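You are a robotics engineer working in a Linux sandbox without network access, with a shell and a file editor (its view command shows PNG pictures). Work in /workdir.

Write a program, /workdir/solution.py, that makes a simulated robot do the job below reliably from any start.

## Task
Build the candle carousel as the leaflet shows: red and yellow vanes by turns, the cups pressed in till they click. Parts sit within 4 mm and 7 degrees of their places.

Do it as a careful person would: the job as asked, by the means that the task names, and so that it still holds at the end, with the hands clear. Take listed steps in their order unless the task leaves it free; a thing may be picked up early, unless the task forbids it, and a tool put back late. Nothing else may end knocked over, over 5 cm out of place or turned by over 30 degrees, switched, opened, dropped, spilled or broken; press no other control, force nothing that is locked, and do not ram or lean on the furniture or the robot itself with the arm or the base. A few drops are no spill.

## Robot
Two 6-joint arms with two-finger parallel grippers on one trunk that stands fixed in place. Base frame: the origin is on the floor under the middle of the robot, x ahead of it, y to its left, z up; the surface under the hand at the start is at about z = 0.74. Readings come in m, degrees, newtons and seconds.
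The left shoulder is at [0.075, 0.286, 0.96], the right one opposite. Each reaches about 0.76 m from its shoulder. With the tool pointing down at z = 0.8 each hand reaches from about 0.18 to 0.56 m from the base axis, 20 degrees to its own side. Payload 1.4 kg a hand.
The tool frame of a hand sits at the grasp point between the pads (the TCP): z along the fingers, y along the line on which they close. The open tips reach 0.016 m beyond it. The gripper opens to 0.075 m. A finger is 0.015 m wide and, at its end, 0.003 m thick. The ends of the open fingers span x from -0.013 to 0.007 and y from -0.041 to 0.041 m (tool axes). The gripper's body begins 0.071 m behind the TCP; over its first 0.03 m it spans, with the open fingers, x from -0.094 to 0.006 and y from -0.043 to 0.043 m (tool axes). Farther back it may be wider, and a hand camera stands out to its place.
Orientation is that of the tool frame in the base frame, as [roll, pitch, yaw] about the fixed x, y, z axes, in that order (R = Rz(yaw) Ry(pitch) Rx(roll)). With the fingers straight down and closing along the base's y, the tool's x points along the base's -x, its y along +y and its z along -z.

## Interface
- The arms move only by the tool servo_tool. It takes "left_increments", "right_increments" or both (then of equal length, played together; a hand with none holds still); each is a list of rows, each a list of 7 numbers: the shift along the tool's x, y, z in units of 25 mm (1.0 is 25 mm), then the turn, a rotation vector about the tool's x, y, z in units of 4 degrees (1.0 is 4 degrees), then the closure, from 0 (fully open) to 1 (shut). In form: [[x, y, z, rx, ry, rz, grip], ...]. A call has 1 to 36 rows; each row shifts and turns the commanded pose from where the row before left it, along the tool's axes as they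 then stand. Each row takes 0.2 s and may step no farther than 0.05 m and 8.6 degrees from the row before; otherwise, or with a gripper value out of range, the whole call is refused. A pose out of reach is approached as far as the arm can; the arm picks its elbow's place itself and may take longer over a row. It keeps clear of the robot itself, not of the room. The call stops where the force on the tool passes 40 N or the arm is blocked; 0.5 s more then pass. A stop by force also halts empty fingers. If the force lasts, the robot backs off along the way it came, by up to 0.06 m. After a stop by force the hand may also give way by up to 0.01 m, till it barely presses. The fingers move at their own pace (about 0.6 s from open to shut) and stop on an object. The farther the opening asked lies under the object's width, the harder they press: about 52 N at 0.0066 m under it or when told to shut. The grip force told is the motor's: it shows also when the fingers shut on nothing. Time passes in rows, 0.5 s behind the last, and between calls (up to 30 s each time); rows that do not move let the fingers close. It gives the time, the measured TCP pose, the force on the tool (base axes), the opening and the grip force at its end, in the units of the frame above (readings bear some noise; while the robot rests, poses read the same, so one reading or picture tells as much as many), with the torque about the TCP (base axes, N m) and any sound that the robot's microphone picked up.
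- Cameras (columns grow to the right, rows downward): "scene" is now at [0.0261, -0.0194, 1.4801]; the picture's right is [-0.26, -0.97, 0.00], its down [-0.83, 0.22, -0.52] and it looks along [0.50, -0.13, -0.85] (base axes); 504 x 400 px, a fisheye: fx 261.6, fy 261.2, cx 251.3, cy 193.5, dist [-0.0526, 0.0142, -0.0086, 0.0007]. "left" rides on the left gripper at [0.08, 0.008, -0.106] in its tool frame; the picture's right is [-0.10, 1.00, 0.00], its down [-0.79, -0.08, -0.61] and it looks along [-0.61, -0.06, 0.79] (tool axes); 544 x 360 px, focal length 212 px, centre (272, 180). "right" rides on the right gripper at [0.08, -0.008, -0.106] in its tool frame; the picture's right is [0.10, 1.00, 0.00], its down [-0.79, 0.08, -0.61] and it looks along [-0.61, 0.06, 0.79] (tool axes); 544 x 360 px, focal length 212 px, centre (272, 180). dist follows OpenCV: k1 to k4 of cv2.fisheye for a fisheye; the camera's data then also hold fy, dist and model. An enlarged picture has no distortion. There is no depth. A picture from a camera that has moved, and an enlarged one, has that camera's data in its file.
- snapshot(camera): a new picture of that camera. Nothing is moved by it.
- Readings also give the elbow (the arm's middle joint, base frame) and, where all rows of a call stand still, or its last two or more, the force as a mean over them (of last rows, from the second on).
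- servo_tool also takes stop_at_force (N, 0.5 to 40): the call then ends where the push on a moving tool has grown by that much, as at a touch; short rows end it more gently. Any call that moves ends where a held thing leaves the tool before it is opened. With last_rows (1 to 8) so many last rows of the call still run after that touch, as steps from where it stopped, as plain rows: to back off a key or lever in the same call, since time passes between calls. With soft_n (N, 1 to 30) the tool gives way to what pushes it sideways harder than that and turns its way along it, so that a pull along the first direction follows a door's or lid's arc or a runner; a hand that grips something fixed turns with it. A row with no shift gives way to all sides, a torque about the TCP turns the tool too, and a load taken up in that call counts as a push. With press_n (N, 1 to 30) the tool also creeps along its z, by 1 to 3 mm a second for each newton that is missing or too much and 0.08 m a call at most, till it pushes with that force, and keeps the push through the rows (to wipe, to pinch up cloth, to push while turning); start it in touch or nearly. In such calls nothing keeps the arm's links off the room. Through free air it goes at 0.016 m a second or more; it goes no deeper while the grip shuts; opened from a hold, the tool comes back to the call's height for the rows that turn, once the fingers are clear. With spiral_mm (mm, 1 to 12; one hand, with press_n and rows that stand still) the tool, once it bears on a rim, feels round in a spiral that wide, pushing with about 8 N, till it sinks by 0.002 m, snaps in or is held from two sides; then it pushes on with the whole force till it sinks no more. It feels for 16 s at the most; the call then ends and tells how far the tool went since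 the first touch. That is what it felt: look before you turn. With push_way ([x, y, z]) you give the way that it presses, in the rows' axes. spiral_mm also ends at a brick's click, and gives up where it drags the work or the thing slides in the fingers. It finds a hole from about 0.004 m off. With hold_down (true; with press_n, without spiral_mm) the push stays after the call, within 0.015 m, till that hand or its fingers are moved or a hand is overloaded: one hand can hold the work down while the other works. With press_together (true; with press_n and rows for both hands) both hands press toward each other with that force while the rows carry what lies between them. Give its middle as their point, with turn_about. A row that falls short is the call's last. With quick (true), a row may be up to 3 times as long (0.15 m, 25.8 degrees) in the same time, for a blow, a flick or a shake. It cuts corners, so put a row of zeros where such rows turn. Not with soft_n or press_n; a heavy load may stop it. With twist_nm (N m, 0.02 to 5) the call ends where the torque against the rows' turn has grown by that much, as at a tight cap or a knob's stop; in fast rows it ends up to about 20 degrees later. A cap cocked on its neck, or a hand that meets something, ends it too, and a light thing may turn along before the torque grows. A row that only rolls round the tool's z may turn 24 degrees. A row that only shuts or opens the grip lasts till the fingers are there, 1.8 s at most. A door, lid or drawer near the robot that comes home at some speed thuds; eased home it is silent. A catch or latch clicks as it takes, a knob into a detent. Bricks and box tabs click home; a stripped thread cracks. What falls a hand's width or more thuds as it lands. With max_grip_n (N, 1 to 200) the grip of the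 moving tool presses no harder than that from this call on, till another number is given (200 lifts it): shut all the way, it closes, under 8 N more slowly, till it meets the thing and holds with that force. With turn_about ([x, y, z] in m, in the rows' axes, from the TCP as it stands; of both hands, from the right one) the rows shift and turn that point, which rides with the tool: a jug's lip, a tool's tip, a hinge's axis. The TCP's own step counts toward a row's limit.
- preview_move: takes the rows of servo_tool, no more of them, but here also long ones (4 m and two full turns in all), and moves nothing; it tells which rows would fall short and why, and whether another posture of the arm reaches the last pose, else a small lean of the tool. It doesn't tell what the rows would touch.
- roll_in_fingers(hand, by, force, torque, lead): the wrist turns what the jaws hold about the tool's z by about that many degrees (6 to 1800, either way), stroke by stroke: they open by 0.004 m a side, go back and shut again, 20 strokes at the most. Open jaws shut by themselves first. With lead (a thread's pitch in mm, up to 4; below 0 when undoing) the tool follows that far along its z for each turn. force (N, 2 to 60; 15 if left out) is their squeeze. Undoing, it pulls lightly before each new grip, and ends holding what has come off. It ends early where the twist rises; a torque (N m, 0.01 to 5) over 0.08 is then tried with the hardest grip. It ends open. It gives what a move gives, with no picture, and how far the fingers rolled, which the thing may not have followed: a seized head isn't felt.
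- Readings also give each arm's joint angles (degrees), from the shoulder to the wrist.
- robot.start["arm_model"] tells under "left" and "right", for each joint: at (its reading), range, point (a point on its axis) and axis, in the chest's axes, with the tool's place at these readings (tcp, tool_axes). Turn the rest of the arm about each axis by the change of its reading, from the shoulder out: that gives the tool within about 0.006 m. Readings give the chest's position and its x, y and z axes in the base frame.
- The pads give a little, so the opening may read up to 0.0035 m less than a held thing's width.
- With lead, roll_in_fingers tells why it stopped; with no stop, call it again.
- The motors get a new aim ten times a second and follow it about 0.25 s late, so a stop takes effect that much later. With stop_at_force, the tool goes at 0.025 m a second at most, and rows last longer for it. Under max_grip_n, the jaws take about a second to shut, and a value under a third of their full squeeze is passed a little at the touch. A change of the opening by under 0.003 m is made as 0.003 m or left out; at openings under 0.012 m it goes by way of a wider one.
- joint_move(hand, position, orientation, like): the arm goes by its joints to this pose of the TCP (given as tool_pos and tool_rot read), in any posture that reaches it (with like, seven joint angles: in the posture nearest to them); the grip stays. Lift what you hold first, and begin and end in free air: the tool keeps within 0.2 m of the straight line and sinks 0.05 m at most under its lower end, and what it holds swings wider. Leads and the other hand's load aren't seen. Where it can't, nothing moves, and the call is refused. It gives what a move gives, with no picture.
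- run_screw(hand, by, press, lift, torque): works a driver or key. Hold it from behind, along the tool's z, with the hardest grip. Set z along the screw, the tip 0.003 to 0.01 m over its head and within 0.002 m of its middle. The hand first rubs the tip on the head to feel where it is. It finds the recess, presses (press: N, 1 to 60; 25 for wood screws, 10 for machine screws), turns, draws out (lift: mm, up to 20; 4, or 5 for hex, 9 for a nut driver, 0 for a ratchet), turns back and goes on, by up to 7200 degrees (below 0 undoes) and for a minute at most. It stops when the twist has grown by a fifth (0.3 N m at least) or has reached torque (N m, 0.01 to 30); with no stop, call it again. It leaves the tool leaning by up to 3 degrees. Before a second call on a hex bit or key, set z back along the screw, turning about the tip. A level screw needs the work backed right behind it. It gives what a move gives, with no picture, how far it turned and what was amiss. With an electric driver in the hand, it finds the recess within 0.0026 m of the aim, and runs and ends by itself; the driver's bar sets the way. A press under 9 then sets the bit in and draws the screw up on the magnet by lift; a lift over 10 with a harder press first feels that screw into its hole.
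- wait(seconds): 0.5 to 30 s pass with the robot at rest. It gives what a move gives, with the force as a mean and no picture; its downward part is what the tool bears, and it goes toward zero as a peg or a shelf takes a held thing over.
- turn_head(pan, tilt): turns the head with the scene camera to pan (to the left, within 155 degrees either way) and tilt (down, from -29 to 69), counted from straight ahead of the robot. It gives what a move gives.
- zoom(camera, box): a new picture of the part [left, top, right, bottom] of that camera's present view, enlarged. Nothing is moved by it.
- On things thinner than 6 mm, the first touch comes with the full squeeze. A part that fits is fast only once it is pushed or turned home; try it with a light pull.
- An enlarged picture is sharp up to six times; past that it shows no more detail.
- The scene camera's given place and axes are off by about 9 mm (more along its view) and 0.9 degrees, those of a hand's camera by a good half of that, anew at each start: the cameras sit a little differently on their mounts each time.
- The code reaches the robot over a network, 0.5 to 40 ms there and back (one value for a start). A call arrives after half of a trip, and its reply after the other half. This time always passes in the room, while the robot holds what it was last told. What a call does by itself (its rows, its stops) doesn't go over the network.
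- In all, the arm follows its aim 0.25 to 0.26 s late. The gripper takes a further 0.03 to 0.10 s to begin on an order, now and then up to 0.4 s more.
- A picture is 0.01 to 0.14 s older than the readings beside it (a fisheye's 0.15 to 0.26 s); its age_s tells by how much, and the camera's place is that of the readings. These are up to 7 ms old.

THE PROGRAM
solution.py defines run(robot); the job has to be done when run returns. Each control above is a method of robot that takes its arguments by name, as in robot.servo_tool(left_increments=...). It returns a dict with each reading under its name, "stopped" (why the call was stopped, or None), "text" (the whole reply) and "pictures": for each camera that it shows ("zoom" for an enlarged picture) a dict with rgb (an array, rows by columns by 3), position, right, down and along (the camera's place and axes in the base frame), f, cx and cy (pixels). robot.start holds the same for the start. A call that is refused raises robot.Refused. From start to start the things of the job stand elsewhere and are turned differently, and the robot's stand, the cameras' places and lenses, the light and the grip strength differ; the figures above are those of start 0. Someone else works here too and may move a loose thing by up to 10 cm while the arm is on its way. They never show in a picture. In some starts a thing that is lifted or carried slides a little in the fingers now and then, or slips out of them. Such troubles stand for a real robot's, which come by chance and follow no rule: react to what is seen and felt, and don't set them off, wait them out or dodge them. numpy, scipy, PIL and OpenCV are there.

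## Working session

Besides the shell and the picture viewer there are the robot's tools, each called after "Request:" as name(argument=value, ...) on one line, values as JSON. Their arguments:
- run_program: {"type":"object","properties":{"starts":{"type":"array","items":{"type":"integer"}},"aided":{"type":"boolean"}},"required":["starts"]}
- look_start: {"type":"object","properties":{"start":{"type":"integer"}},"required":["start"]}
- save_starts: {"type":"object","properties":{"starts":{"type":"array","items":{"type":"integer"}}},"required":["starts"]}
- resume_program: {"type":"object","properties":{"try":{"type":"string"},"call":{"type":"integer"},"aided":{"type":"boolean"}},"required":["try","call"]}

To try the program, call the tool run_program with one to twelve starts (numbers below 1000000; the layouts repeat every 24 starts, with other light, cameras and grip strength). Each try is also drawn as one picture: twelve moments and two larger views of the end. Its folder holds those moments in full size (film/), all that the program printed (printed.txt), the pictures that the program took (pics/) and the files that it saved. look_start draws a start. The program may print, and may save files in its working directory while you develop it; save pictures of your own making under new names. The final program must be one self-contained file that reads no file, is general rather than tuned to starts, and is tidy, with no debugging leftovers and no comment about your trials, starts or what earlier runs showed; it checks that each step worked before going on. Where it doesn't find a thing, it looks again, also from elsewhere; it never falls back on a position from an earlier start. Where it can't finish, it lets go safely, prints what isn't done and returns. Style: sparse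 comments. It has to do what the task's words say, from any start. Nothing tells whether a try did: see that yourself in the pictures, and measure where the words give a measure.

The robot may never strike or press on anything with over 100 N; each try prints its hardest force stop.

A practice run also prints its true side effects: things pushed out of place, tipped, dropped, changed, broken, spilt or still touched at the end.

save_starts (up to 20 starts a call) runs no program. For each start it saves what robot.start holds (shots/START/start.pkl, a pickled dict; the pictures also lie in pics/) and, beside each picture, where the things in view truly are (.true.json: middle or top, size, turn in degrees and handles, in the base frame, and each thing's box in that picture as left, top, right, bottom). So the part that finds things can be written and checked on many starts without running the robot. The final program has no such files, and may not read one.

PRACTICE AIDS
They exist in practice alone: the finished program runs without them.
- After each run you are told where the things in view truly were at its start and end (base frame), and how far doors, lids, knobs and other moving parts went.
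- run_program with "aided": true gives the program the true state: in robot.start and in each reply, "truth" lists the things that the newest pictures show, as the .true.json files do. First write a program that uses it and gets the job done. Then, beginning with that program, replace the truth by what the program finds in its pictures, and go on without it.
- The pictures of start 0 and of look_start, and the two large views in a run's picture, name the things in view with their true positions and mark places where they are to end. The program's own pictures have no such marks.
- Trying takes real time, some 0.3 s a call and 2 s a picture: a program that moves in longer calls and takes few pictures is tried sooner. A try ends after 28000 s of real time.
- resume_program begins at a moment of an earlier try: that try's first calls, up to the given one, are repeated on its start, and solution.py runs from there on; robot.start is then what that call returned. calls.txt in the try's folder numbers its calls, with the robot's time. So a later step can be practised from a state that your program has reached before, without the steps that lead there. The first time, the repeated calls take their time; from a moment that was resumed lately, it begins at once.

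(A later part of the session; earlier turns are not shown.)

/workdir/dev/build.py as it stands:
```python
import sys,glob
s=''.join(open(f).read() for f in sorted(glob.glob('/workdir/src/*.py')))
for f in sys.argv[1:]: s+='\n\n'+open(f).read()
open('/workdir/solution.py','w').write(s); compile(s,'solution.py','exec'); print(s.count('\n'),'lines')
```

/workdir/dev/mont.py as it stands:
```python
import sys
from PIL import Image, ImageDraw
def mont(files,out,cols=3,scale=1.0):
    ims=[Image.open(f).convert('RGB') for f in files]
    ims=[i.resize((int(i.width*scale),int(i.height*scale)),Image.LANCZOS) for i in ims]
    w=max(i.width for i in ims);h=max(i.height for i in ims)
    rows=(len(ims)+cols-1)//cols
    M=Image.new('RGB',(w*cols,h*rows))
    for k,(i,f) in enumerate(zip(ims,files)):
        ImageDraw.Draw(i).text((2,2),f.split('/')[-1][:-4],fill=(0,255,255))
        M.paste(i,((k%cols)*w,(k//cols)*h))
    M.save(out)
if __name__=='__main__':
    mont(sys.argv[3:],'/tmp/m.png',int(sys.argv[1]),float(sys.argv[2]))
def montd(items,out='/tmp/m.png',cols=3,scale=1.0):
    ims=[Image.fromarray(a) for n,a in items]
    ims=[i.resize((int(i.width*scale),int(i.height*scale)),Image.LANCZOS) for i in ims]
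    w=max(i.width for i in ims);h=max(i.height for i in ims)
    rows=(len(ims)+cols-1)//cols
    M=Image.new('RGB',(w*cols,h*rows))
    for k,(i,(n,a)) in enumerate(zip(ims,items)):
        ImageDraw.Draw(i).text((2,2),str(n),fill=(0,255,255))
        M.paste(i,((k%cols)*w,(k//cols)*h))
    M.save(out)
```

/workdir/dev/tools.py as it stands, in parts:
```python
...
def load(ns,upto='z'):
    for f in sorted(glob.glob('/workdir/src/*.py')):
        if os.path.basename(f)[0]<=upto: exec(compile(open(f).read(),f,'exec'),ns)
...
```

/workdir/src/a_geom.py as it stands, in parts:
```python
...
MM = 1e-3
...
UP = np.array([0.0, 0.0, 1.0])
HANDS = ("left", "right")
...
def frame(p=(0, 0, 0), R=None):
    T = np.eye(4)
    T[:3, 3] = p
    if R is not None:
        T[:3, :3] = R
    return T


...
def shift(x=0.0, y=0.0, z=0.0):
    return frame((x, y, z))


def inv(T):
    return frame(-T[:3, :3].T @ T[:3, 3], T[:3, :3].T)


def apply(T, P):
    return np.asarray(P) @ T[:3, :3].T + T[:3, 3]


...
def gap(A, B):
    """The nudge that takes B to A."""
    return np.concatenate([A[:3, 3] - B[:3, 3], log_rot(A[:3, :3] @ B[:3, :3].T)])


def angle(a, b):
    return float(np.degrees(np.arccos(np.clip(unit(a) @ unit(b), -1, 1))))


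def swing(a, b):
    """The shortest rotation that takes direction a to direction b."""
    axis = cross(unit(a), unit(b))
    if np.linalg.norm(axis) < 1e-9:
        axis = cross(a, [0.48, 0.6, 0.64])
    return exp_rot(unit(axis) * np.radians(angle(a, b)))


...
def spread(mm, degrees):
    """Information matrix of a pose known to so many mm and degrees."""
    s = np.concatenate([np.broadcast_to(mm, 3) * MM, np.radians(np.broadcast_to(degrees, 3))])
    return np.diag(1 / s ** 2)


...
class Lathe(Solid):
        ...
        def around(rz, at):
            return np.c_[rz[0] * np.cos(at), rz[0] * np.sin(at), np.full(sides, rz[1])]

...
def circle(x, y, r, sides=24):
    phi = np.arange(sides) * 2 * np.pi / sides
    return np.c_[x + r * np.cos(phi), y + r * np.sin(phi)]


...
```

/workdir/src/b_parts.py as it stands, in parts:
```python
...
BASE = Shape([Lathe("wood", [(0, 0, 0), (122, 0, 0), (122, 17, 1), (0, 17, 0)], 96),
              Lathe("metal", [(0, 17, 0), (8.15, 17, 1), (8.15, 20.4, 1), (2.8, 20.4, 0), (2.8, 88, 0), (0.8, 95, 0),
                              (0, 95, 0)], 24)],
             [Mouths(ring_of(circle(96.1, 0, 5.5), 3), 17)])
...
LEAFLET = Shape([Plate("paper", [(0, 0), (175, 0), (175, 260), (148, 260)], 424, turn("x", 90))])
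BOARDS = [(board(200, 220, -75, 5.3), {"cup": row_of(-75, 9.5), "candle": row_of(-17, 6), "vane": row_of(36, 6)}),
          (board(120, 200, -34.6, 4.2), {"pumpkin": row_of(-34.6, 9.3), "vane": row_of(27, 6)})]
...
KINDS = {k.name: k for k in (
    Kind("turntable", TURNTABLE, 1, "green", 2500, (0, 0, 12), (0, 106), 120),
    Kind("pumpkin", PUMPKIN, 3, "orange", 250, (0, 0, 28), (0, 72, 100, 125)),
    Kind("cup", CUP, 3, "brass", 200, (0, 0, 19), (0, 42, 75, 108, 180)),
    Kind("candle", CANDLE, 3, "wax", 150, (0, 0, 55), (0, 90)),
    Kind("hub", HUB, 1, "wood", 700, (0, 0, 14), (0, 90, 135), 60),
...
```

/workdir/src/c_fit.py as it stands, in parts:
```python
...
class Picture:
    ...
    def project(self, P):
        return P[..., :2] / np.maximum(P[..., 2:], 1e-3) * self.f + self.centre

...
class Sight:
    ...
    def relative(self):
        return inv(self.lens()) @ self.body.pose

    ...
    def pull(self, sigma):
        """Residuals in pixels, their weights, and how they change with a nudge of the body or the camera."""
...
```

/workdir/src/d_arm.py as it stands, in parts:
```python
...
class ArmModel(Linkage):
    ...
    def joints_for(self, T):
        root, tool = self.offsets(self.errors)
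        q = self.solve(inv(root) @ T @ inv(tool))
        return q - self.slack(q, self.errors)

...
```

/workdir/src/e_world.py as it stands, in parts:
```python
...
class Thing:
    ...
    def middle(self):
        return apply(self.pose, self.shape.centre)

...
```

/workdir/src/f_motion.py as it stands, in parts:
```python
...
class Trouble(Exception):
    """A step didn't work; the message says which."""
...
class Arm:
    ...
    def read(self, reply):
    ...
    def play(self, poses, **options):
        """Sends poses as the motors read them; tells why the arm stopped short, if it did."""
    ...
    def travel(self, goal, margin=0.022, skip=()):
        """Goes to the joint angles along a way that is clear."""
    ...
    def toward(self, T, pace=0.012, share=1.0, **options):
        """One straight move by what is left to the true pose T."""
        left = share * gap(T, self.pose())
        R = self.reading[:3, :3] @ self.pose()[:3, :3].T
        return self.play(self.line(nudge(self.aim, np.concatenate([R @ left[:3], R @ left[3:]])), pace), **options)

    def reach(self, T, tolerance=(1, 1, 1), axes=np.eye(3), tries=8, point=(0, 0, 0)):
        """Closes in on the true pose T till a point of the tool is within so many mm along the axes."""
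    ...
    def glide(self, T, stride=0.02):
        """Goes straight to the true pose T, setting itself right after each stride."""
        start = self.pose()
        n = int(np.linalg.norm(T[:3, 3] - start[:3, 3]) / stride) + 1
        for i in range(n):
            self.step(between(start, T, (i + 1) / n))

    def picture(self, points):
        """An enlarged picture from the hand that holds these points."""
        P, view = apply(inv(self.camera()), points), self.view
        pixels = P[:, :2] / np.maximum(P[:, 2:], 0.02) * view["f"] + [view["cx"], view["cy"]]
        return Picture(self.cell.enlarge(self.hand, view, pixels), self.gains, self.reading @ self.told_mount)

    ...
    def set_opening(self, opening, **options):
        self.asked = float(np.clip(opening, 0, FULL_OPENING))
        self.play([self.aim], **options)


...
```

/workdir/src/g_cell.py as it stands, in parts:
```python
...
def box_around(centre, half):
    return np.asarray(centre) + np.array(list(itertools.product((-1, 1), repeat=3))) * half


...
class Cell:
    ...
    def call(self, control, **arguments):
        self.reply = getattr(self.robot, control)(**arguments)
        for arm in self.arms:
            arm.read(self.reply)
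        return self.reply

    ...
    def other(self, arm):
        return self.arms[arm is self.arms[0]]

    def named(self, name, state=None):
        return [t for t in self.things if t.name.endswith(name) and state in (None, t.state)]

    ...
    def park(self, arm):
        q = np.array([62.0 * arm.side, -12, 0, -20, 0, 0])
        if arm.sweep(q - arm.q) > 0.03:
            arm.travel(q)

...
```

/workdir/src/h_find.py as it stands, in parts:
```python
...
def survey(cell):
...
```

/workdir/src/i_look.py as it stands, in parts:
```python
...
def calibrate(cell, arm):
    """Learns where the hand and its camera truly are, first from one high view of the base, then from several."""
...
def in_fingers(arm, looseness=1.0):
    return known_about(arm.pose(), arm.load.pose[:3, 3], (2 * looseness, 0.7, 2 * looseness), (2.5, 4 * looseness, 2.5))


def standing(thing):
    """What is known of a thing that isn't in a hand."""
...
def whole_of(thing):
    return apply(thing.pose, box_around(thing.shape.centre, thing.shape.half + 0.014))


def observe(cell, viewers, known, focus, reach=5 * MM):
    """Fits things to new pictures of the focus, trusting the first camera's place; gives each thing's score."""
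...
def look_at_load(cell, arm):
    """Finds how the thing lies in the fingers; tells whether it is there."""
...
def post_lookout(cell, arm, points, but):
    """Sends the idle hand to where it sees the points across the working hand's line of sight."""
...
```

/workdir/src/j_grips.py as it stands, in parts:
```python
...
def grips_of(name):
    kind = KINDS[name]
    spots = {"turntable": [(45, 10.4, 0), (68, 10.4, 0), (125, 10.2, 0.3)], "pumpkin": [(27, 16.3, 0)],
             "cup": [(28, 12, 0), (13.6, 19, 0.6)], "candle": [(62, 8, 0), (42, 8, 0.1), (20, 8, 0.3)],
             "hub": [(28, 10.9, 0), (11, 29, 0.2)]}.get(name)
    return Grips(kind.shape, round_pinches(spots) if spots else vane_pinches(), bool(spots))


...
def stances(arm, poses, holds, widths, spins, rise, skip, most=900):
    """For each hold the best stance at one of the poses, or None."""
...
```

```bash
cd /workdir && cat > src/k_moves.py <<'E'


# ---------------------------------------------------------------- taking, handing over, fitting

class Socket:
    def __init__(self, parent, seat, depth):
        self.parent, self.seat, self.depth = parent, seat, depth * MM

    def pose(self):
        return self.parent.pose @ self.seat

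    def rim(self):
        """Points on the part and the parent around where they meet."""
        return apply(self.pose(), box_around([0, 0, self.depth + 0.004], [0.012, 0.012, 0.005]))


SOCKETS = {"turntable": ("base", [shift(z=20.4 * MM)], 74.6), "pumpkin": ("turntable", around(41, 0.8, 3), 11.2),
           "cup": ("base", around(96.1, 6, 3), 11), "candle": ("cup", [shift(z=18.6 * MM)], 16),
           "hub": ("turntable", [shift(z=175.2 * MM)], 16), "vane": ("hub", around(20.6, 2.4, 6), 14.2)}
HOVER = 0.02


def go(cell, arm, T):
    """Takes the hand to the pose, with the other one out of the way."""
    if not cell.other(arm).load:
        cell.park(cell.other(arm))
    arm.travel(arm.model.joints_for(T))


def close_on(arm, thing, width, force):
    arm.set_opening(0, max_grip_n=force)
    note("closed", thing.name, arm.opening / MM, width / MM, arm.squeeze)  #D
    arm.load, arm.hold = thing, inv(arm.pose()) @ thing.pose
    thing.state, thing.parent, thing.socket, thing.holder = "held", None, None, None


def come_to(cell, stance, thing, known):
    """From BACK before the stance: looks at the thing and puts the open fingers round it."""
    arm, grasp = stance.arm, inv(thing.pose) @ stance.tool
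    before = thing.pose  #D
    score = observe(cell, [arm], {thing: known}, whole_of(thing), 8 * MM)[0]
    note("seen", thing.name, score, gap(thing.pose, before) * MD, shot=cell.last)  #D
    if score < 0.45:
        return False
    tool = thing.pose @ grasp
    arm.reach(tool @ shift(z=-0.042), (2, 1.5, 4), tool[:3, :3], 3)
    arm.glide(tool, 0.016)
    arm.reach(tool, (1.2, 1.2, 1.5), tool[:3, :3], 4)
    note("at grasp", gap(tool, arm.pose()) * MD)  #D
    return True


def take(cell, stance, thing, rise):
    arm = stance.arm
    arm.asked = stance.opening
    go(cell, arm, stance.tool @ shift(z=-BACK))
    if not come_to(cell, stance, thing, standing(thing)):
        raise Trouble(f"the {thing.name} isn't where it was")
    close_on(arm, thing, stance.width, 25)
    arm.glide(shift(z=rise) @ arm.pose(), 0.012)
    before = arm.hold  #D
    there = look_at_load(cell, arm)
    note("load", cell.last[0].score, gap(arm.hold, before) * MD, arm.opening / MM, shot=cell.last)  #D


def seated(arm, socket):
    """The tool pose at which the load sits in the socket."""
    seat, part = socket.pose(), arm.load.pose
    if arm.load.kind.family != "vane":
        seat = frame(seat[:3, 3], swing(part[:3, 2], seat[:3, 2]) @ part[:3, :3])
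    return seat @ inv(arm.hold)


def misfit(thing, socket):
    """The thing's offset from its seat in mm along the seat's axes, and its tilt in degrees."""
    T = inv(socket.pose()) @ thing.pose
    return T[:3, 3] / MM, angle(T[:3, 2], UP)


def sight_socket(cell, arm, lookout, socket):
    thing, parent = arm.load, socket.parent
    focus = np.vstack([whole_of(thing), apply(socket.pose(), box_around([0, 0, socket.depth], [0.05, 0.05, 0.02]))])
    before = parent.pose, arm.hold  #D
    scores = observe(cell, [arm, lookout], {parent: standing(parent), thing: in_fingers(arm)}, focus)
    note("socket", scores, gap(parent.pose, before[0]) * MD, gap(arm.hold, before[1]) * MD, *misfit(thing, socket), shot=cell.last)  #D
    return scores


def line_up(cell, stance, socket):
    """Brings the load to just over the socket."""
    arm, thing = stance.arm, stance.arm.load
    go(cell, arm, shift(z=socket.depth + HOVER) @ stance.tool)
    arm.reach(shift(z=socket.depth + 0.014) @ seated(arm, socket), (2, 2, 3), tries=3)
    lookout = post_lookout(cell, arm, socket.rim(), [thing, socket.parent])
    sight_socket(cell, arm, lookout, socket)
    for height, tolerance in ((0.009, 1.2), (0.005, 0.8), (0.002, 0.5)):
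        done = arm.reach(shift(z=socket.depth + height) @ seated(arm, socket), (tolerance, tolerance, 1.5),
                         tries=6, point=arm.hold[:3, 3])
        note("over", done, *misfit(thing, socket))  #D
        if height == 0.005:
            sight_socket(cell, arm, lookout, socket)
    return lookout


def let_go(cell, arm, opening):
    thing, arm.load = arm.load, None
    arm.set_opening(opening)
    arm.glide(arm.pose() @ shift(z=-BACK), 0.02)
    return thing
E
cat > dev/rec.py <<'E'
import pickle, time, os, copy
np.set_printoptions(precision=1,suppress=True,linewidth=190,floatmode='fixed')
MD=np.array([1000]*3+[57.3]*3)
LOG=[]; SHOTS=[]; TAP=[]
def fmt(x):
    if isinstance(x,(float,np.floating)): return '%.2f'%x
    if isinstance(x,np.ndarray): return '['+' '.join(('%.2f' if np.abs(x).max()<1.001 else '%.1f')%v for v in x.ravel())+']'
    return str(x)
def note(*a,shot=None):
    t=TAP[0] if TAP else None
    s='%s %s '%(t.n if t else '', '%.0f'%t.last['time_s'] if t else '')+' '.join(fmt(x) for x in a)
    if shot and t:
        for k,p in enumerate({id(x.picture):x.picture for x in shot}.values()):
            im=np.clip(p.rgb,0,255).astype(np.uint8)
            for x in shot:
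                if x.picture is p and len(x.points):
                    x.pull(1.0); u=x.picture.project(apply(x.relative(),x.points))
                    for v,q in zip(u,x.support): cv2.circle(im,tuple(np.round(v*16).astype(int).tolist()),10,(0,255,0) if q>0.3 else (0,80,255),-1,cv2.LINE_AA,4)
            if p.size[0]>p.size[1]*1.4: im=im[::-1,::-1]
            cv2.imwrite('o%04d_%d.jpg'%(t.n,k),im[...,::-1])
    if t: open('log.txt','a').write(s+'\n')
    else: print(s)
class Tap:
    """records replies"""
    def __init__(s,robot,keep=False): s.r=robot; s.start=robot.start; s.Refused=robot.Refused; s.P=[]; s.L=[]; s.truth=robot.start.get('truth'); s.last=robot.start; s.n=0; s.keep=keep; TAP[:]=[s]
    def __getattr__(s,name):
        def f(**kw):
            r=getattr(s.r,name)(**kw); s.n+=1
            if r.get('truth'): s.truth=r['truth']
            if 'left_tool_pos' in r: s.last=r
            st={k:v for k,v in s.last.items() if k not in('pictures','arm_model','truth')}
            if s.keep:
                for c,p in (r.get('pictures') or {}).items(): s.P.append((kw.get('camera',c),p,st,r.get('truth')))
            s.L.append((name,kw,st,r.get('text'),s.n,r.get('truth')))
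            odd=[l for l in (r.get('text') or '').split('\n') if l and not l.startswith(('time_s','left_','right_','chest','head pan','left joints allow','right joints allow'))]
            if odd and name not in('zoom','snapshot'): note('TEXT',name,' | '.join(odd))
            return r
        return f
    def save(s,**more): pickle.dump(dict(P=s.P,L=s.L,start=s.start,**more),open('data.pkl','wb'))
def shapes(): return [BASE,LEAFLET]+[b[0] for b in BOARDS]+[k.shape for k in KINDS.values()]
class _P(pickle.Pickler):
    def persistent_id(s,o):
        if isinstance(o,Tap): return ('tap',)
        if isinstance(o,Kind): return ('kind',o.name)
        if isinstance(o,Shape):
            k=[i for i,x in enumerate(shapes()) if x is o]
            return ('shape',k[0]) if k else ('none',)
        if isinstance(o,Sight): return ('none',)
        if isinstance(o,type) and globals().get(o.__name__) is o and o.__name__!='Rotation': return ('class',o.__name__)
class _U(pickle.Unpickler):
    def persistent_load(s,p): return {'tap':lambda:TAP[0] if TAP else None,'kind':lambda:KINDS[p[1]],'shape':lambda:shapes()[p[1]],'none':lambda:None,'class':lambda:globals()[p[1]]}[p[0]]()
def checkpoint(cell,label=''):
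    n=TAP[0].n; _P(open('ck%04d.pkl'%n,'wb')).dump((n,cell)); note('CHECKPOINT',n,label)
def restore(path):
    n,cell=_U(open(path,'rb')).load()
    if TAP: TAP[0].n=n
    return cell
def resumed(robot):
    """the checkpoint whose time and readings match robot.start"""
    import glob,json
    if robot.start.get('time_s',0)<1: return None
    for f in open('/workdir/dev/resume.txt').read().split():
        f=glob.glob('/workdir/runs/%s*/ck%04d.pkl'%(f.split(':')[0],int(f.split(':')[1])))[0]; c=restore(f)
        if all(np.abs(np.array(c.reply[h+'_tool_pos'])-robot.start[h+'_tool_pos']).max()<.001 for h in HANDS) and abs(c.reply['time_s']-robot.start['time_s'])<35: return c
    raise Exception('no checkpoint')
def true_of(name,near):
    t=min([x for x in TAP[0].truth or [] if name.split()[-1] in x['name']],key=lambda x:np.linalg.norm(np.array(x['centre'])-near),default=None)
    return t and (t['centre'],t['tilt'],t['yaw'],t['foot_top_z'])
E
cat > dev/x_one.py <<'E'
def direct(c,thing,sockets,rise):
    g=grips_of(thing.name); best=None
    for a in c.arms:
        T=stances(a,[thing.pose],g.holds,g.widths,g.spins,rise,[thing]); P=stances(a,[s.pose() for s in sockets],g.holds,g.widths,g.spins,sockets[0].depth+HOVER,[thing])
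        for t,p,k in zip(T,P,g.costs):
            if t and p and (best is None or t.cost+p.cost+k<best[0]): best=(t.cost+p.cost+k,t)
    return best
def run(robot):
    robot=Tap(robot); c=resumed(robot)
    try:
        if not c:
            c=Cell(robot); survey(c)
            for a in c.arms: calibrate(c,a)
            c.call('wait',seconds=.5); checkpoint(c,'calibrated')
        for name in ('turntable','pumpkin','cup','candle','hub'):
            if c.named(name,'set'): continue
            pn,seats,depth=SOCKETS[name]; sockets=[Socket(p,s,depth) for p in c.named(pn) if p.state!='loose' for s in seats]
            plans=[(direct(c,t,sockets,.03),t) for t in c.named(name,'loose')]
            (cost,st),t=min([p for p in plans if p[0]],key=lambda p:p[0][0]); a=st.arm
            note('PLAN',name,a.hand,cost,inv(st.hold)[:3,3]*1000,'lean',angle(st.tool[:3,2],-UP))
            take(c,st,t,.03)
            put=stances(a,[s.pose() for s in sockets],a.hold[None],np.array([st.width]),grips_of(name).spins,sockets[0].depth+HOVER,[t])[0]; so=sockets[put.place]
            look=line_up(c,put,so); c.call('wait',seconds=.5); checkpoint(c,'over '+name)
            for i in range(int(depth/4)+5):
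                off,tilt=misfit(t,so); down=shift(z=-.004)@a.aim
                if name=='turntable' and off[2]>8: a.toward(shift(z=off[2]*MM-.004)@seated(a,so))
                else: a.play([down])
                note('down',*misfit(t,so),'lag',(a.aim[:3,3]-a.reading[:3,3])*1000,'F',a.force)
            if name=='cup':
                a.play([a.aim]*20,press_n=25,push_way=(a.reading[:3,:3].T@-UP).tolist()); note('pressed',*misfit(t,so),'lag',(a.aim[:3,3]-a.reading[:3,3])*1000,'F',a.force)
                c.call('wait',seconds=.5); note('after',*misfit(t,so),'lag',(a.aim[:3,3]-a.reading[:3,3])*1000,'F',a.force)
            sight_socket(c,a,look,so)
            for i in range(2): a.play([shift(z=.004)@a.aim]); note('up',*misfit(t,so),'lag',(a.aim[:3,3]-a.reading[:3,3])*1000,'F',a.force)
            let_go(c,a,put.opening); t.state='set'; t.parent=so.parent; t.socket=so
            sc=observe(c,[a,look],{so.parent:standing(so.parent),t:spread(3,3)},whole_of(t)); note('final',sc,*misfit(t,so),true_of(name,t.middle()),shot=c.last)
            c.call('wait',seconds=.5); checkpoint(c,'set '+name)
    finally: robot.save()
E
python3 dev/build.py dev/rec.py dev/x_one.py
```

```text
1908 lines
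```

Request:
run_program(starts=[2,3], aided=true)

```text
start 2: the program ran to its end; ended at 376 s after 360 calls; force stops 0; side effects: none; picture: runs/017_start2/film.png
truly, at the start (base frame, m): carousel base middle [0.454, 0.032, 0.789], turned -102.0 degrees; carousel turntable middle [0.303, -0.405, 0.836], turned 156.0 degrees; peg pumpkin middle [0.265, -0.103, 0.765], turned 81.0 degrees; slim candle middle [0.465, 0.422, 0.787], turned -101.0 degrees; peg pumpkin middle [0.428, -0.4, 0.765], turned -65.0 degrees; slim candle middle [0.451, 0.348, 0.787], turned -101.0 degrees; peg pumpkin middle [0.287, -0.172, 0.765], turned 149.0 degrees; slim candle middle [0.437, 0.275, 0.787], turned -101.0 degrees; fan hub middle [0.379, -0.198, 0.764], turned -104.0 degrees; red leaf vane middle [0.553, 0.494, 0.755], turned -113.0 degrees; yellow leaf vane middle [0.541, 0.255, 0.767], turned -10.0 degrees; red leaf vane middle [0.555, 0.328, 0.767], turned -10.0 degrees; yellow leaf vane middle [0.718, -0.095, 0.747], turned 27.0 degrees; red leaf vane middle [0.569, -0.25, 0.766], turned 0.0 degrees; yellow leaf vane middle [0.724, -0.316, 0.747], turned -48.0 degrees; candle cup middle [0.305, 0.403, 0.757], turned 1.0 degrees
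truly, at the end (base frame, m): carousel base middle [0.461, 0.043, 0.789], turned -101.0 degrees; carousel turntable middle [0.461, 0.043, 0.862], turned -174.0 degrees; peg pumpkin middle [0.472, 0.01, 0.795], turned 125.0 degrees; slim candle middle [0.384, 0.045, 0.801], turned -98.0 degrees; peg pumpkin middle [0.428, -0.4, 0.765], turned -65.0 degrees; slim candle middle [0.451, 0.348, 0.787], turned -101.0 degrees; peg pumpkin middle [0.287, -0.172, 0.765], turned 149.0 degrees; slim candle middle [0.437, 0.275, 0.787], turned -101.0 degrees; fan hub middle [0.46, 0.043, 0.965], turned 2.0 degrees; yellow leaf vane middle [0.541, 0.255, 0.767], turned -10.0 degrees; red leaf vane middle [0.555, 0.328, 0.767], turned -10.0 degrees; yellow leaf vane middle [0.718, -0.095, 0.747], turned 27.0 degrees; red leaf vane middle [0.569, -0.25, 0.766], turned 0.0 degrees; yellow leaf vane middle [0.724, -0.316, 0.747], turned -48.0 degrees; candle cup middle [0.305, 0.403, 0.757], turned 1.0 degrees; candle cup middle [0.272, 0.327, 0.757], turned -94.0 degrees

start 3: the program crashed; ended at 154 s after 134 calls; force stops 0; side effects: none; picture: runs/017_start3/film.png
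truly, at the start (base frame, m): carousel base middle [0.482, 0.086, 0.789], turned -59.0 degrees; carousel turntable middle [0.374, -0.323, 0.836], turned 85.0 degrees; peg pumpkin middle [0.718, -0.291, 0.765], turned 107.0 degrees; slim candle middle [0.452, 0.455, 0.787], turned -90.0 degrees; peg pumpkin middle [0.506, -0.361, 0.765], turned 105.0 degrees; slim candle middle [0.452, 0.38, 0.787], turned -90.0 degrees; peg pumpkin middle [0.397, -0.183, 0.765], turned -175.0 degrees; slim candle middle [0.452, 0.305, 0.787], turned -90.0 degrees; fan hub middle [0.319, -0.137, 0.764], turned 47.0 degrees; red leaf vane middle [0.505, 0.574, 0.747], turned 161.0 degrees; yellow leaf vane middle [0.558, 0.305, 0.767], turned 0.0 degrees; red leaf vane middle [0.558, 0.38, 0.767], turned 0.0 degrees; yellow leaf vane middle [0.619, -0.125, 0.766], turned 0.0 degrees; red leaf vane middle [0.619, -0.2, 0.766], turned 0.0 degrees; yellow leaf vane middle [0.638, -0.381, 0.747], turned 12.0 degrees; candle cup middle [0.328, 0.498, 0.757], turned -178.0 degrees
truly, at the end (base frame, m): carousel base middle [0.482, 0.086, 0.789], turned -59.0 degrees; carousel turntable middle [0.482, 0.086, 0.862], turned -151.0 degrees; peg pumpkin middle [0.718, -0.291, 0.765], turned 107.0 degrees; slim candle middle [0.452, 0.455, 0.787], turned -90.0 degrees; peg pumpkin middle [0.506, -0.361, 0.765], turned 105.0 degrees; slim candle middle [0.452, 0.38, 0.787], turned -90.0 degrees; peg pumpkin middle [0.397, -0.183, 0.765], turned -175.0 degrees; slim candle middle [0.452, 0.305, 0.787], turned -90.0 degrees; fan hub middle [0.319, -0.137, 0.764], turned 47.0 degrees; red leaf vane middle [0.505, 0.574, 0.747], turned 161.0 degrees; yellow leaf vane middle [0.558, 0.305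, 0.767], turned 0.0 degrees; red leaf vane middle [0.558, 0.38, 0.767], turned 0.0 degrees; yellow leaf vane middle [0.619, -0.125, 0.766], turned 0.0 degrees; red leaf vane middle [0.619, -0.2, 0.766], turned 0.0 degrees; yellow leaf vane middle [0.638, -0.381, 0.747], turned 12.0 degrees; candle cup middle [0.328, 0.498, 0.757], turned -178.0 degrees
Traceback (most recent call last):
  File "solution.py", line 1892, in run
    take(c,st,t,.03)
    ~~~~^^^^^^^^^^^^
  File "solution.py", line 1748, in take
    raise Trouble(f"the {thing.name} isn't where it was")
<run_path>.Trouble: the pumpkin isn't where it was
```

```bash
cd /workdir; grep -v "^[0-9]* [0-9]* down" runs/017_start2/log.txt | cut -c1-200; echo; grep " down" runs/017_start2/log.txt | awk 'NR>12' | cut -c1-120; tail -3 runs/017_start3/log.txt
```

```text
63 90 CHECKPOINT 63 calibrated
63 90 PLAN turntable right 0.75 [-1.3 0.0 126.5] lean 40.00
65 95 seen turntable 0.68 [-1.9 -5.1 -0.4 -0.9 -0.1 -0.4]
69 99 at grasp [-0.7 -1.1 -0.2 0.4 -0.2 0.3]
70 100 closed turntable 18.10 20.40 26.00
74 103 load 0.68 [-0.62 0.53 0.61 -0.04 -0.35 0.15] 18.10
82 114 socket [0.85 0.62] [0.78 0.83 -0.94 0.01 0.07 -0.17] [0.21 0.22 -0.60 -0.17 0.69 -0.14] [1.2 -0.9 90.6] 0.55
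87 118 over True [-0.1 0.4 83.4] 0.03
89 120 over True [-0.1 0.3 79.6] 0.03
91 120 socket [0.78 0.64] [1.1 -0.9 0.8 0.7 0.1 0.6] [-0.25 -0.04 0.26 -0.02 0.02 -0.11] [1.0 2.7 78.7] 0.74
97 124 over False [-0.4 -0.2 76.5] 0.11
98 126 CHECKPOINT 98 over turntable
123 143 socket [0.84 0.66] [0.8 -1.1 0.2 -0.8 -0.2 -0.7] [1.1 -0.2 -1.3 0.2 0.9 -0.1] [0.0 -0.2 3.8] 0.22
124 144 up [-0.0 -0.2 4.1] 0.22 lag [3.6 -0.6 -1.6] F [-0.3 0.5 1.5]
125 144 up [-0.1 -0.1 4.1] 0.22 lag [3.6 -0.5 2.4] F [-1.8 -0.8 -0.7]
131 148 final [0.86 0.67] [0.1 -0.2 3.6] 0.27 ([0.454, 0.032, 0.862], 0, -171.0, [0.766, 0.957])
132 150 CHECKPOINT 132 set turntable
132 150 PLAN pumpkin right 1.08 [-5.8 0.0 33.9] lean 40.24
135 157 seen pumpkin 0.50 [0.6 2.5 -2.2 0.8 -1.3 1.3]
140 161 at grasp [0.84 -0.34 0.56 -0.11 -0.35 -0.06]
141 163 closed pumpkin 30.40 32.60 20.70
145 165 load 0.42 [0.7 3.2 0.2 -1.3 3.8 1.6] 30.40
152 174 socket [0.52 0.57] [-1.8 1.4 1.3 -0.1 0.2 0.3] [0.2 -0.3 -2.1 -0.0 -2.4 -0.3] [3.3 -0.0 23.3] 2.53
154 176 over True [0.8 0.0 20.0] 0.03
156 178 over True [0.0 0.4 16.5] 0.03
158 178 socket [0.51 0.46] [3.4 -0.0 1.2 0.1 -0.5 -0.3] [-2.8 -0.5 1.5 0.1 -6.8 -0.3] [-3.3 -1.0 16.0] 6.62
164 183 over False [-3.8 6.7 13.9] 1.46
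165 184 CHECKPOINT 165 over pumpkin
174 190 socket [0.38 0.42] [4.3 7.4 -0.2 -1.2 -0.3 -1.2] [1.7 0.3 -0.2 0.3 6.3 0.3] [-3.3 4.0 9.3] 2.82
175 191 up [-3.2 4.0 9.4] 2.82 lag [1.6 11.9 -31.5] F [-8.2 -14.4 13.0]
176 191 up [-3.3 4.0 9.6] 2.82 lag [1.5 11.9 -27.7] F [-7.7 -12.9 12.7]
182 197 final [0.55 0.25] [-7.2 10.3 0.1] 9.27 ([0.471, 0.01, 0.795], 71, 125.0, [0.771, 0.819])
183 198 CHECKPOINT 183 set pumpkin
183 198 PLAN cup left 0.90 [-1.6 0.0 36.9] lean 10.16
186 206 seen cup 0.67 [1.7 5.0 -2.7 0.0 -1.3 -5.7]
193 212 at grasp [0.7 0.0 1.1 -0.0 -0.2 0.1]
194 214 closed cup 22.60 24.00 24.60
198 216 load 0.83 [-4.2 1.2 8.8 -1.6 1.3 1.3] 22.60
204 226 socket [0.27 0.53] [2.1 7.5 0.4 1.2 -0.7 -3.7] [0.07 -0.49 -0.09 0.93 -0.47 -0.33] [-1.5 13.7 26.1] 1.47
207 229 over True [0.2 -0.3 19.4] 0.23
213 234 over False [0.6 -0.2 14.3] 0.15
215 234 socket [0.51 0.70] [4.1 3.6 0.3 -1.3 1.0 4.3] [0.44 0.54 -0.06 -1.00 0.67 0.61] [4.6 -2.6 12.9] 1.80
221 239 over False [-0.5 -0.2 13.3] 0.22
222 240 CHECKPOINT 222 over cup
230 249 pressed [-8.2 4.7 8.5] 2.26 lag [-3.5 4.1 -17.8] F [-4.6 3.6 24.3]
231 250 after [-8.3 4.7 8.5] 2.26 lag [-3.6 4.2 -17.8] F [-4.1 3.0 25.4]
233 250 socket [0.52 0.69] [-0.2 0.5 -1.7 -0.2 0.2 0.4] [-1.0 4.7 -2.4 -8.5 1.2 5.5] [-5.1 1.1 12.3] 7.18
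234 252 up [-5.2 1.3 12.4] 7.08 lag [-3.6 4.3 -13.9] F [-4.8 3.2 23.4]
235 252 up [-5.3 1.3 12.5] 7.08 lag [-3.8 4.2 -10.0] F [-3.9 2.2 17.9]
241 257 final [0.46 0.16] [-4.1 6.0 2.8] 7.82 ([0.305, 0.403, 0.757], 0, 1.0, [0.74, 0.775])
242 258 CHECKPOINT 242 set cup
242 258 PLAN candle left 0.45 [-1.5 0.0 63.3] lean 50.46
245 271 seen candle 0.49 [0.8 2.1 2.1 -1.0 1.1 0.1]
252 277 at grasp [-0.6 -1.0 1.0 -0.0 0.1 -0.2]
253 278 closed candle 15.00 16.00 25.00
257 281 load 0.60 [2.3 0.8 -1.1 -2.4 0.2 -2.2] 14.90
264 292 socket [0.12 0.47] [-1.1 -1.0 -1.3 0.2 -0.0 -2.7] [0.5 0.1 -0.5 -0.0 2.6 0.3] [-2.7 5.5 29.5] 2.94
268 295 over True [-1.8 3.6 25.9] 0.56
272 298 over True [-1.6 3.5 19.9] 0.16
274 298 socket [0.14 0.51] [1.7 -0.1 -2.1 0.4 -0.2 -1.3] [0.04 0.10 0.16 0.12 0.23 0.12] [-2.3 5.2 21.5] 0.67
280 303 over False [-1.6 2.9 17.1] 0.08
281 304 CHECKPOINT 281 over candle
292 311 socket [0.13 0.38] [-3.6 0.2 0.4 -0.2 -0.1 1.7] [2.4 0.3 -3.4 0.2 5.3 0.6] [2.3 -10.4 -4.0] 3.23
293 312 up [2.3 -10.5 -3.9] 3.23 lag [-6.8 5.2 19.1] F [0.2 0.5 3.0]
294 312 up [2.3 -10.5 -3.8] 3.23 lag [-7.0 5.1 23.0] F [-1.0 -0.4 1.3]
300 316 final [0.12 0.45] [5.7 -12.2 -3.6] 3.37 ([0.384, 0.045, 0.801], 0, -98.0, [0.76, 0.842])
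301 318 CHECKPOINT 301 set candle
301 318 PLAN hub right 2.66 [-6.9 0.0 16.8] lean 49.84
304 326 seen hub 0.66 [-0.9 0.2 -1.6 0.1 0.1 0.1]
311 332 at grasp [-1.3 -0.0 0.1 -0.2 -0.0 -0.1]
312 334 closed hub 57.00 58.00 26.30
316 337 load 0.44 [-0.1 0.4 -0.8 -1.0 -0.2 -1.7] 57.00
324 349 socket [0.58 0.43] [-6.4 -11.3 -0.9 0.2 -1.0 3.6] [1.2 0.1 3.6 3.4 -2.2 3.4] [17.1 2.8 25.5] 2.08
329 353 over True [-0.9 0.8 23.9] 0.24
335 358 over False [-1.2 0.3 22.4] 0.04
337 358 socket [0.57 0.43] [0.8 0.0 -0.1 -0.0 -0.2 -3.3] [0.2 -0.2 -0.3 5.1 0.7 4.2] [-1.5 -0.1 22.5] 0.89
339 360 over True [0.1 0.2 18.1] 0.04
340 361 CHECKPOINT 340 over hub
351 368 socket [0.49 0.41] [-0.8 0.6 -1.2 -0.8 0.3 2.5] [0.6 0.2 -0.8 1.2 1.6 1.3] [0.3 -0.0 1.7] 1.51
352 369 up [0.2 -0.5 1.6] 1.51 lag [1.3 -3.4 -14.9] F [-1.1 -1.7 5.3]
353 369 up [0.2 -0.7 1.8] 1.41 lag [1.3 -3.3 -11.1] F [-2.2 -2.3 2.9]
359 374 final [0.48 0.50] [-0.0 -0.2 1.4] 0.28 ([0.46, 0.043, 0.965], 0, 2.0, [0.941, 0.989])
360 376 CHECKPOINT 360 set hub

111 135 down [0.6 1.2 38.7] 0.27 lag [5.0 -0.3 -0.3] F [0.20 -0.40 -1.00]
112 136 down [0.4 1.1 35.5] 0.25 lag [5.0 -0.8 -1.2] F [-0.20 0.20 -1.00]
113 137 down [0.4 0.8 31.5] 0.14 lag [5.2 -1.0 -1.1] F [-0.50 0.70 -0.40]
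114 137 down [0.2 0.7 28.3] 0.14 lag [5.5 -1.1 -1.9] F [0.10 0.70 0.30]
115 138 down [0.0 -0.7 24.3] 0.14 lag [6.2 -1.7 -1.9] F [-0.10 -0.20 -0.10]
116 139 down [0.2 -1.0 20.1] 0.17 lag [5.7 -1.6 -1.7] F [-0.70 -0.10 0.30]
117 140 down [-0.5 -0.6 15.3] 0.16 lag [5.2 -0.4 -0.9] F [-0.2 0.2 -1.2]
118 140 down [-0.2 -1.1 10.9] 0.30 lag [4.5 -0.3 -0.5] F [0.10 -0.50 -1.00]
119 141 down [-0.3 -1.2 6.2] 0.20 lag [4.1 -0.0 0.2] F [-0.30 -0.20 -0.60]
120 142 down [-0.0 -0.8 3.9] 0.11 lag [3.8 0.3 -1.5] F [0.0 0.0 2.5]
121 143 down [1.4 -0.5 3.7] 0.22 lag [3.5 -0.6 -5.3] F [-1.6 -0.7 3.0]
166 185 down [-4.5 6.9 13.6] 1.53 lag [3.8 17.0 -14.4] F [-7.1 -12.7 7.1]
167 186 down [-6.2 6.7 13.0] 1.60 lag [3.7 16.1 -17.7] F [-5.4 -12.6 7.7]
168 187 down [-8.7 8.6 11.8] 2.21 lag [2.4 13.6 -20.5] F [-5.4 -11.0 7.1]
169 187 down [-9.5 8.9 11.2] 2.37 lag [2.1 13.1 -23.9] F [-6.8 -12.9 10.6]
170 188 down [-9.6 9.2 11.1] 2.49 lag [2.0 12.8 -27.7] F [-7.4 -15.0 12.9]
171 189 down [-10.2 9.0 10.8] 2.53 lag [1.9 12.6 -31.4] F [-7.9 -13.9 13.1]
172 190 down [-11.4 9.3 10.8] 2.78 lag [1.6 11.8 -35.4] F [-7.6 -15.4 13.6]
223 240 down [-1.3 0.3 13.3] 0.41 lag [1.1 -0.9 1.0] F [0.30 -0.40 -0.70]
224 241 down [-3.8 1.1 12.8] 1.02 lag [-0.6 0.4 -2.4] F [0.4 -1.2 0.3]
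225 242 down [-4.2 1.5 11.6] 1.21 lag [-0.8 0.8 -5.1] F [0.8 -1.3 2.7]
226 243 down [-4.1 1.5 11.4] 1.21 lag [-0.8 0.7 -8.9] F [-1.9 -0.4 6.4]
227 243 down [-4.2 1.5 11.3] 1.21 lag [-0.8 0.8 -12.8] F [-0.4 -0.1 6.6]
228 244 down [-4.2 1.5 11.2] 1.21 lag [-0.7 0.9 -16.7] F [-1.5 0.1 10.4]
229 245 down [-4.4 1.6 11.1] 1.21 lag [-0.9 1.1 -20.6] F [-0.9 1.9 10.6]
282 305 down [-1.5 1.0 15.6] 0.27 lag [-1.0 0.3 25.9] F [-0.50 0.30 0.80]
283 306 down [-0.9 -0.4 12.3] 0.45 lag [-1.2 1.1 25.3] F [-0.70 0.10 0.90]
284 306 down [-0.5 0.5 7.7] 0.38 lag [-0.3 -0.0 25.7] F [0.90 0.20 0.70]
285 307 down [-0.4 -0.4 4.0] 0.30 lag [-0.6 0.3 25.5] F [-0.2 -0.5 1.3]
286 308 down [0.23 -0.62 -0.97] 0.26 lag [-0.4 -0.1 26.4] F [0.20 -0.50 -0.50]
287 308 down [0.6 -1.4 -4.8] 0.33 lag [-0.5 -0.1 26.3] F [-1.1 0.4 0.7]
288 309 down [0.7 -5.1 -4.7] 0.95 lag [-2.6 2.2 22.7] F [0.0 -0.1 1.3]
289 310 down [0.9 -8.5 -4.4] 1.65 lag [-4.8 3.8 19.0] F [-1.3 1.2 5.1]
290 311 down [1.0 -11.5 -4.1] 2.35 lag [-6.8 5.0 15.2] F [-1.2 1.3 4.5]
341 362 down [0.5 -0.1 14.7] 0.11 lag [1.8 -0.4 -1.5] F [0.30 0.10 0.20]
342 362 down [-0.1 -0.3 11.0] 0.04 lag [2.2 0.1 -1.8] F [0.10 0.50 0.00]
343 363 down [0.2 -0.8 8.8] 0.11 lag [1.6 0.3 -3.6] F [0.50 -0.90 1.00]
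344 364 down [-0.1 -0.6 4.8] 0.21 lag [2.0 0.3 -3.6] F [0.90 -0.30 0.50]
345 365 down [0.3 -0.7 1.4] 0.35 lag [1.7 0.1 -4.2] F [0.90 0.60 1.00]
346 365 down [2.0 -0.1 1.1] 0.88 lag [0.7 -1.3 -7.8] F [0.4 -0.4 1.5]
347 366 down [2.7 0.7 1.2] 1.33 lag [0.6 -2.2 -11.9] F [0.8 -0.7 4.6]
348 367 down [2.7 1.8 0.8] 1.50 lag [1.2 -2.9 -15.4] F [-1.2 -1.9 5.8]
349 368 down [3.1 2.8 0.5] 2.30 lag [1.5 -3.8 -19.0] F [-0.6 -1.5 6.1]
131 146 CHECKPOINT 131 set turntable
131 146 PLAN pumpkin right 1.05 [-6.9 0.0 32.8] lean 50.13
134 154 seen pumpkin 0.44 [0.4 -2.6 -0.9 -0.1 0.1 1.3]
```

```bash
cd /workdir && cat > dev/show.py <<'E'
import sys,glob
sys.path.insert(0,'/workdir/dev')
from mont import mont
run=glob.glob('/workdir/runs/%s*'%sys.argv[1])[0]; cols=int(sys.argv[2]); sc=float(sys.argv[3])
fs=[f for n in sys.argv[4:] for f in sorted(glob.glob('%s/o%04d_%s.jpg'%(run,int(n.split('_')[0]),n.split('_')[1] if '_' in n else '*')))]
mont(fs,'/tmp/m.png',cols,sc)
E
python3 dev/show.py 017_start2 3 0.9 135 145 152 158 186 198 204 215
```

```text
(no output)
```

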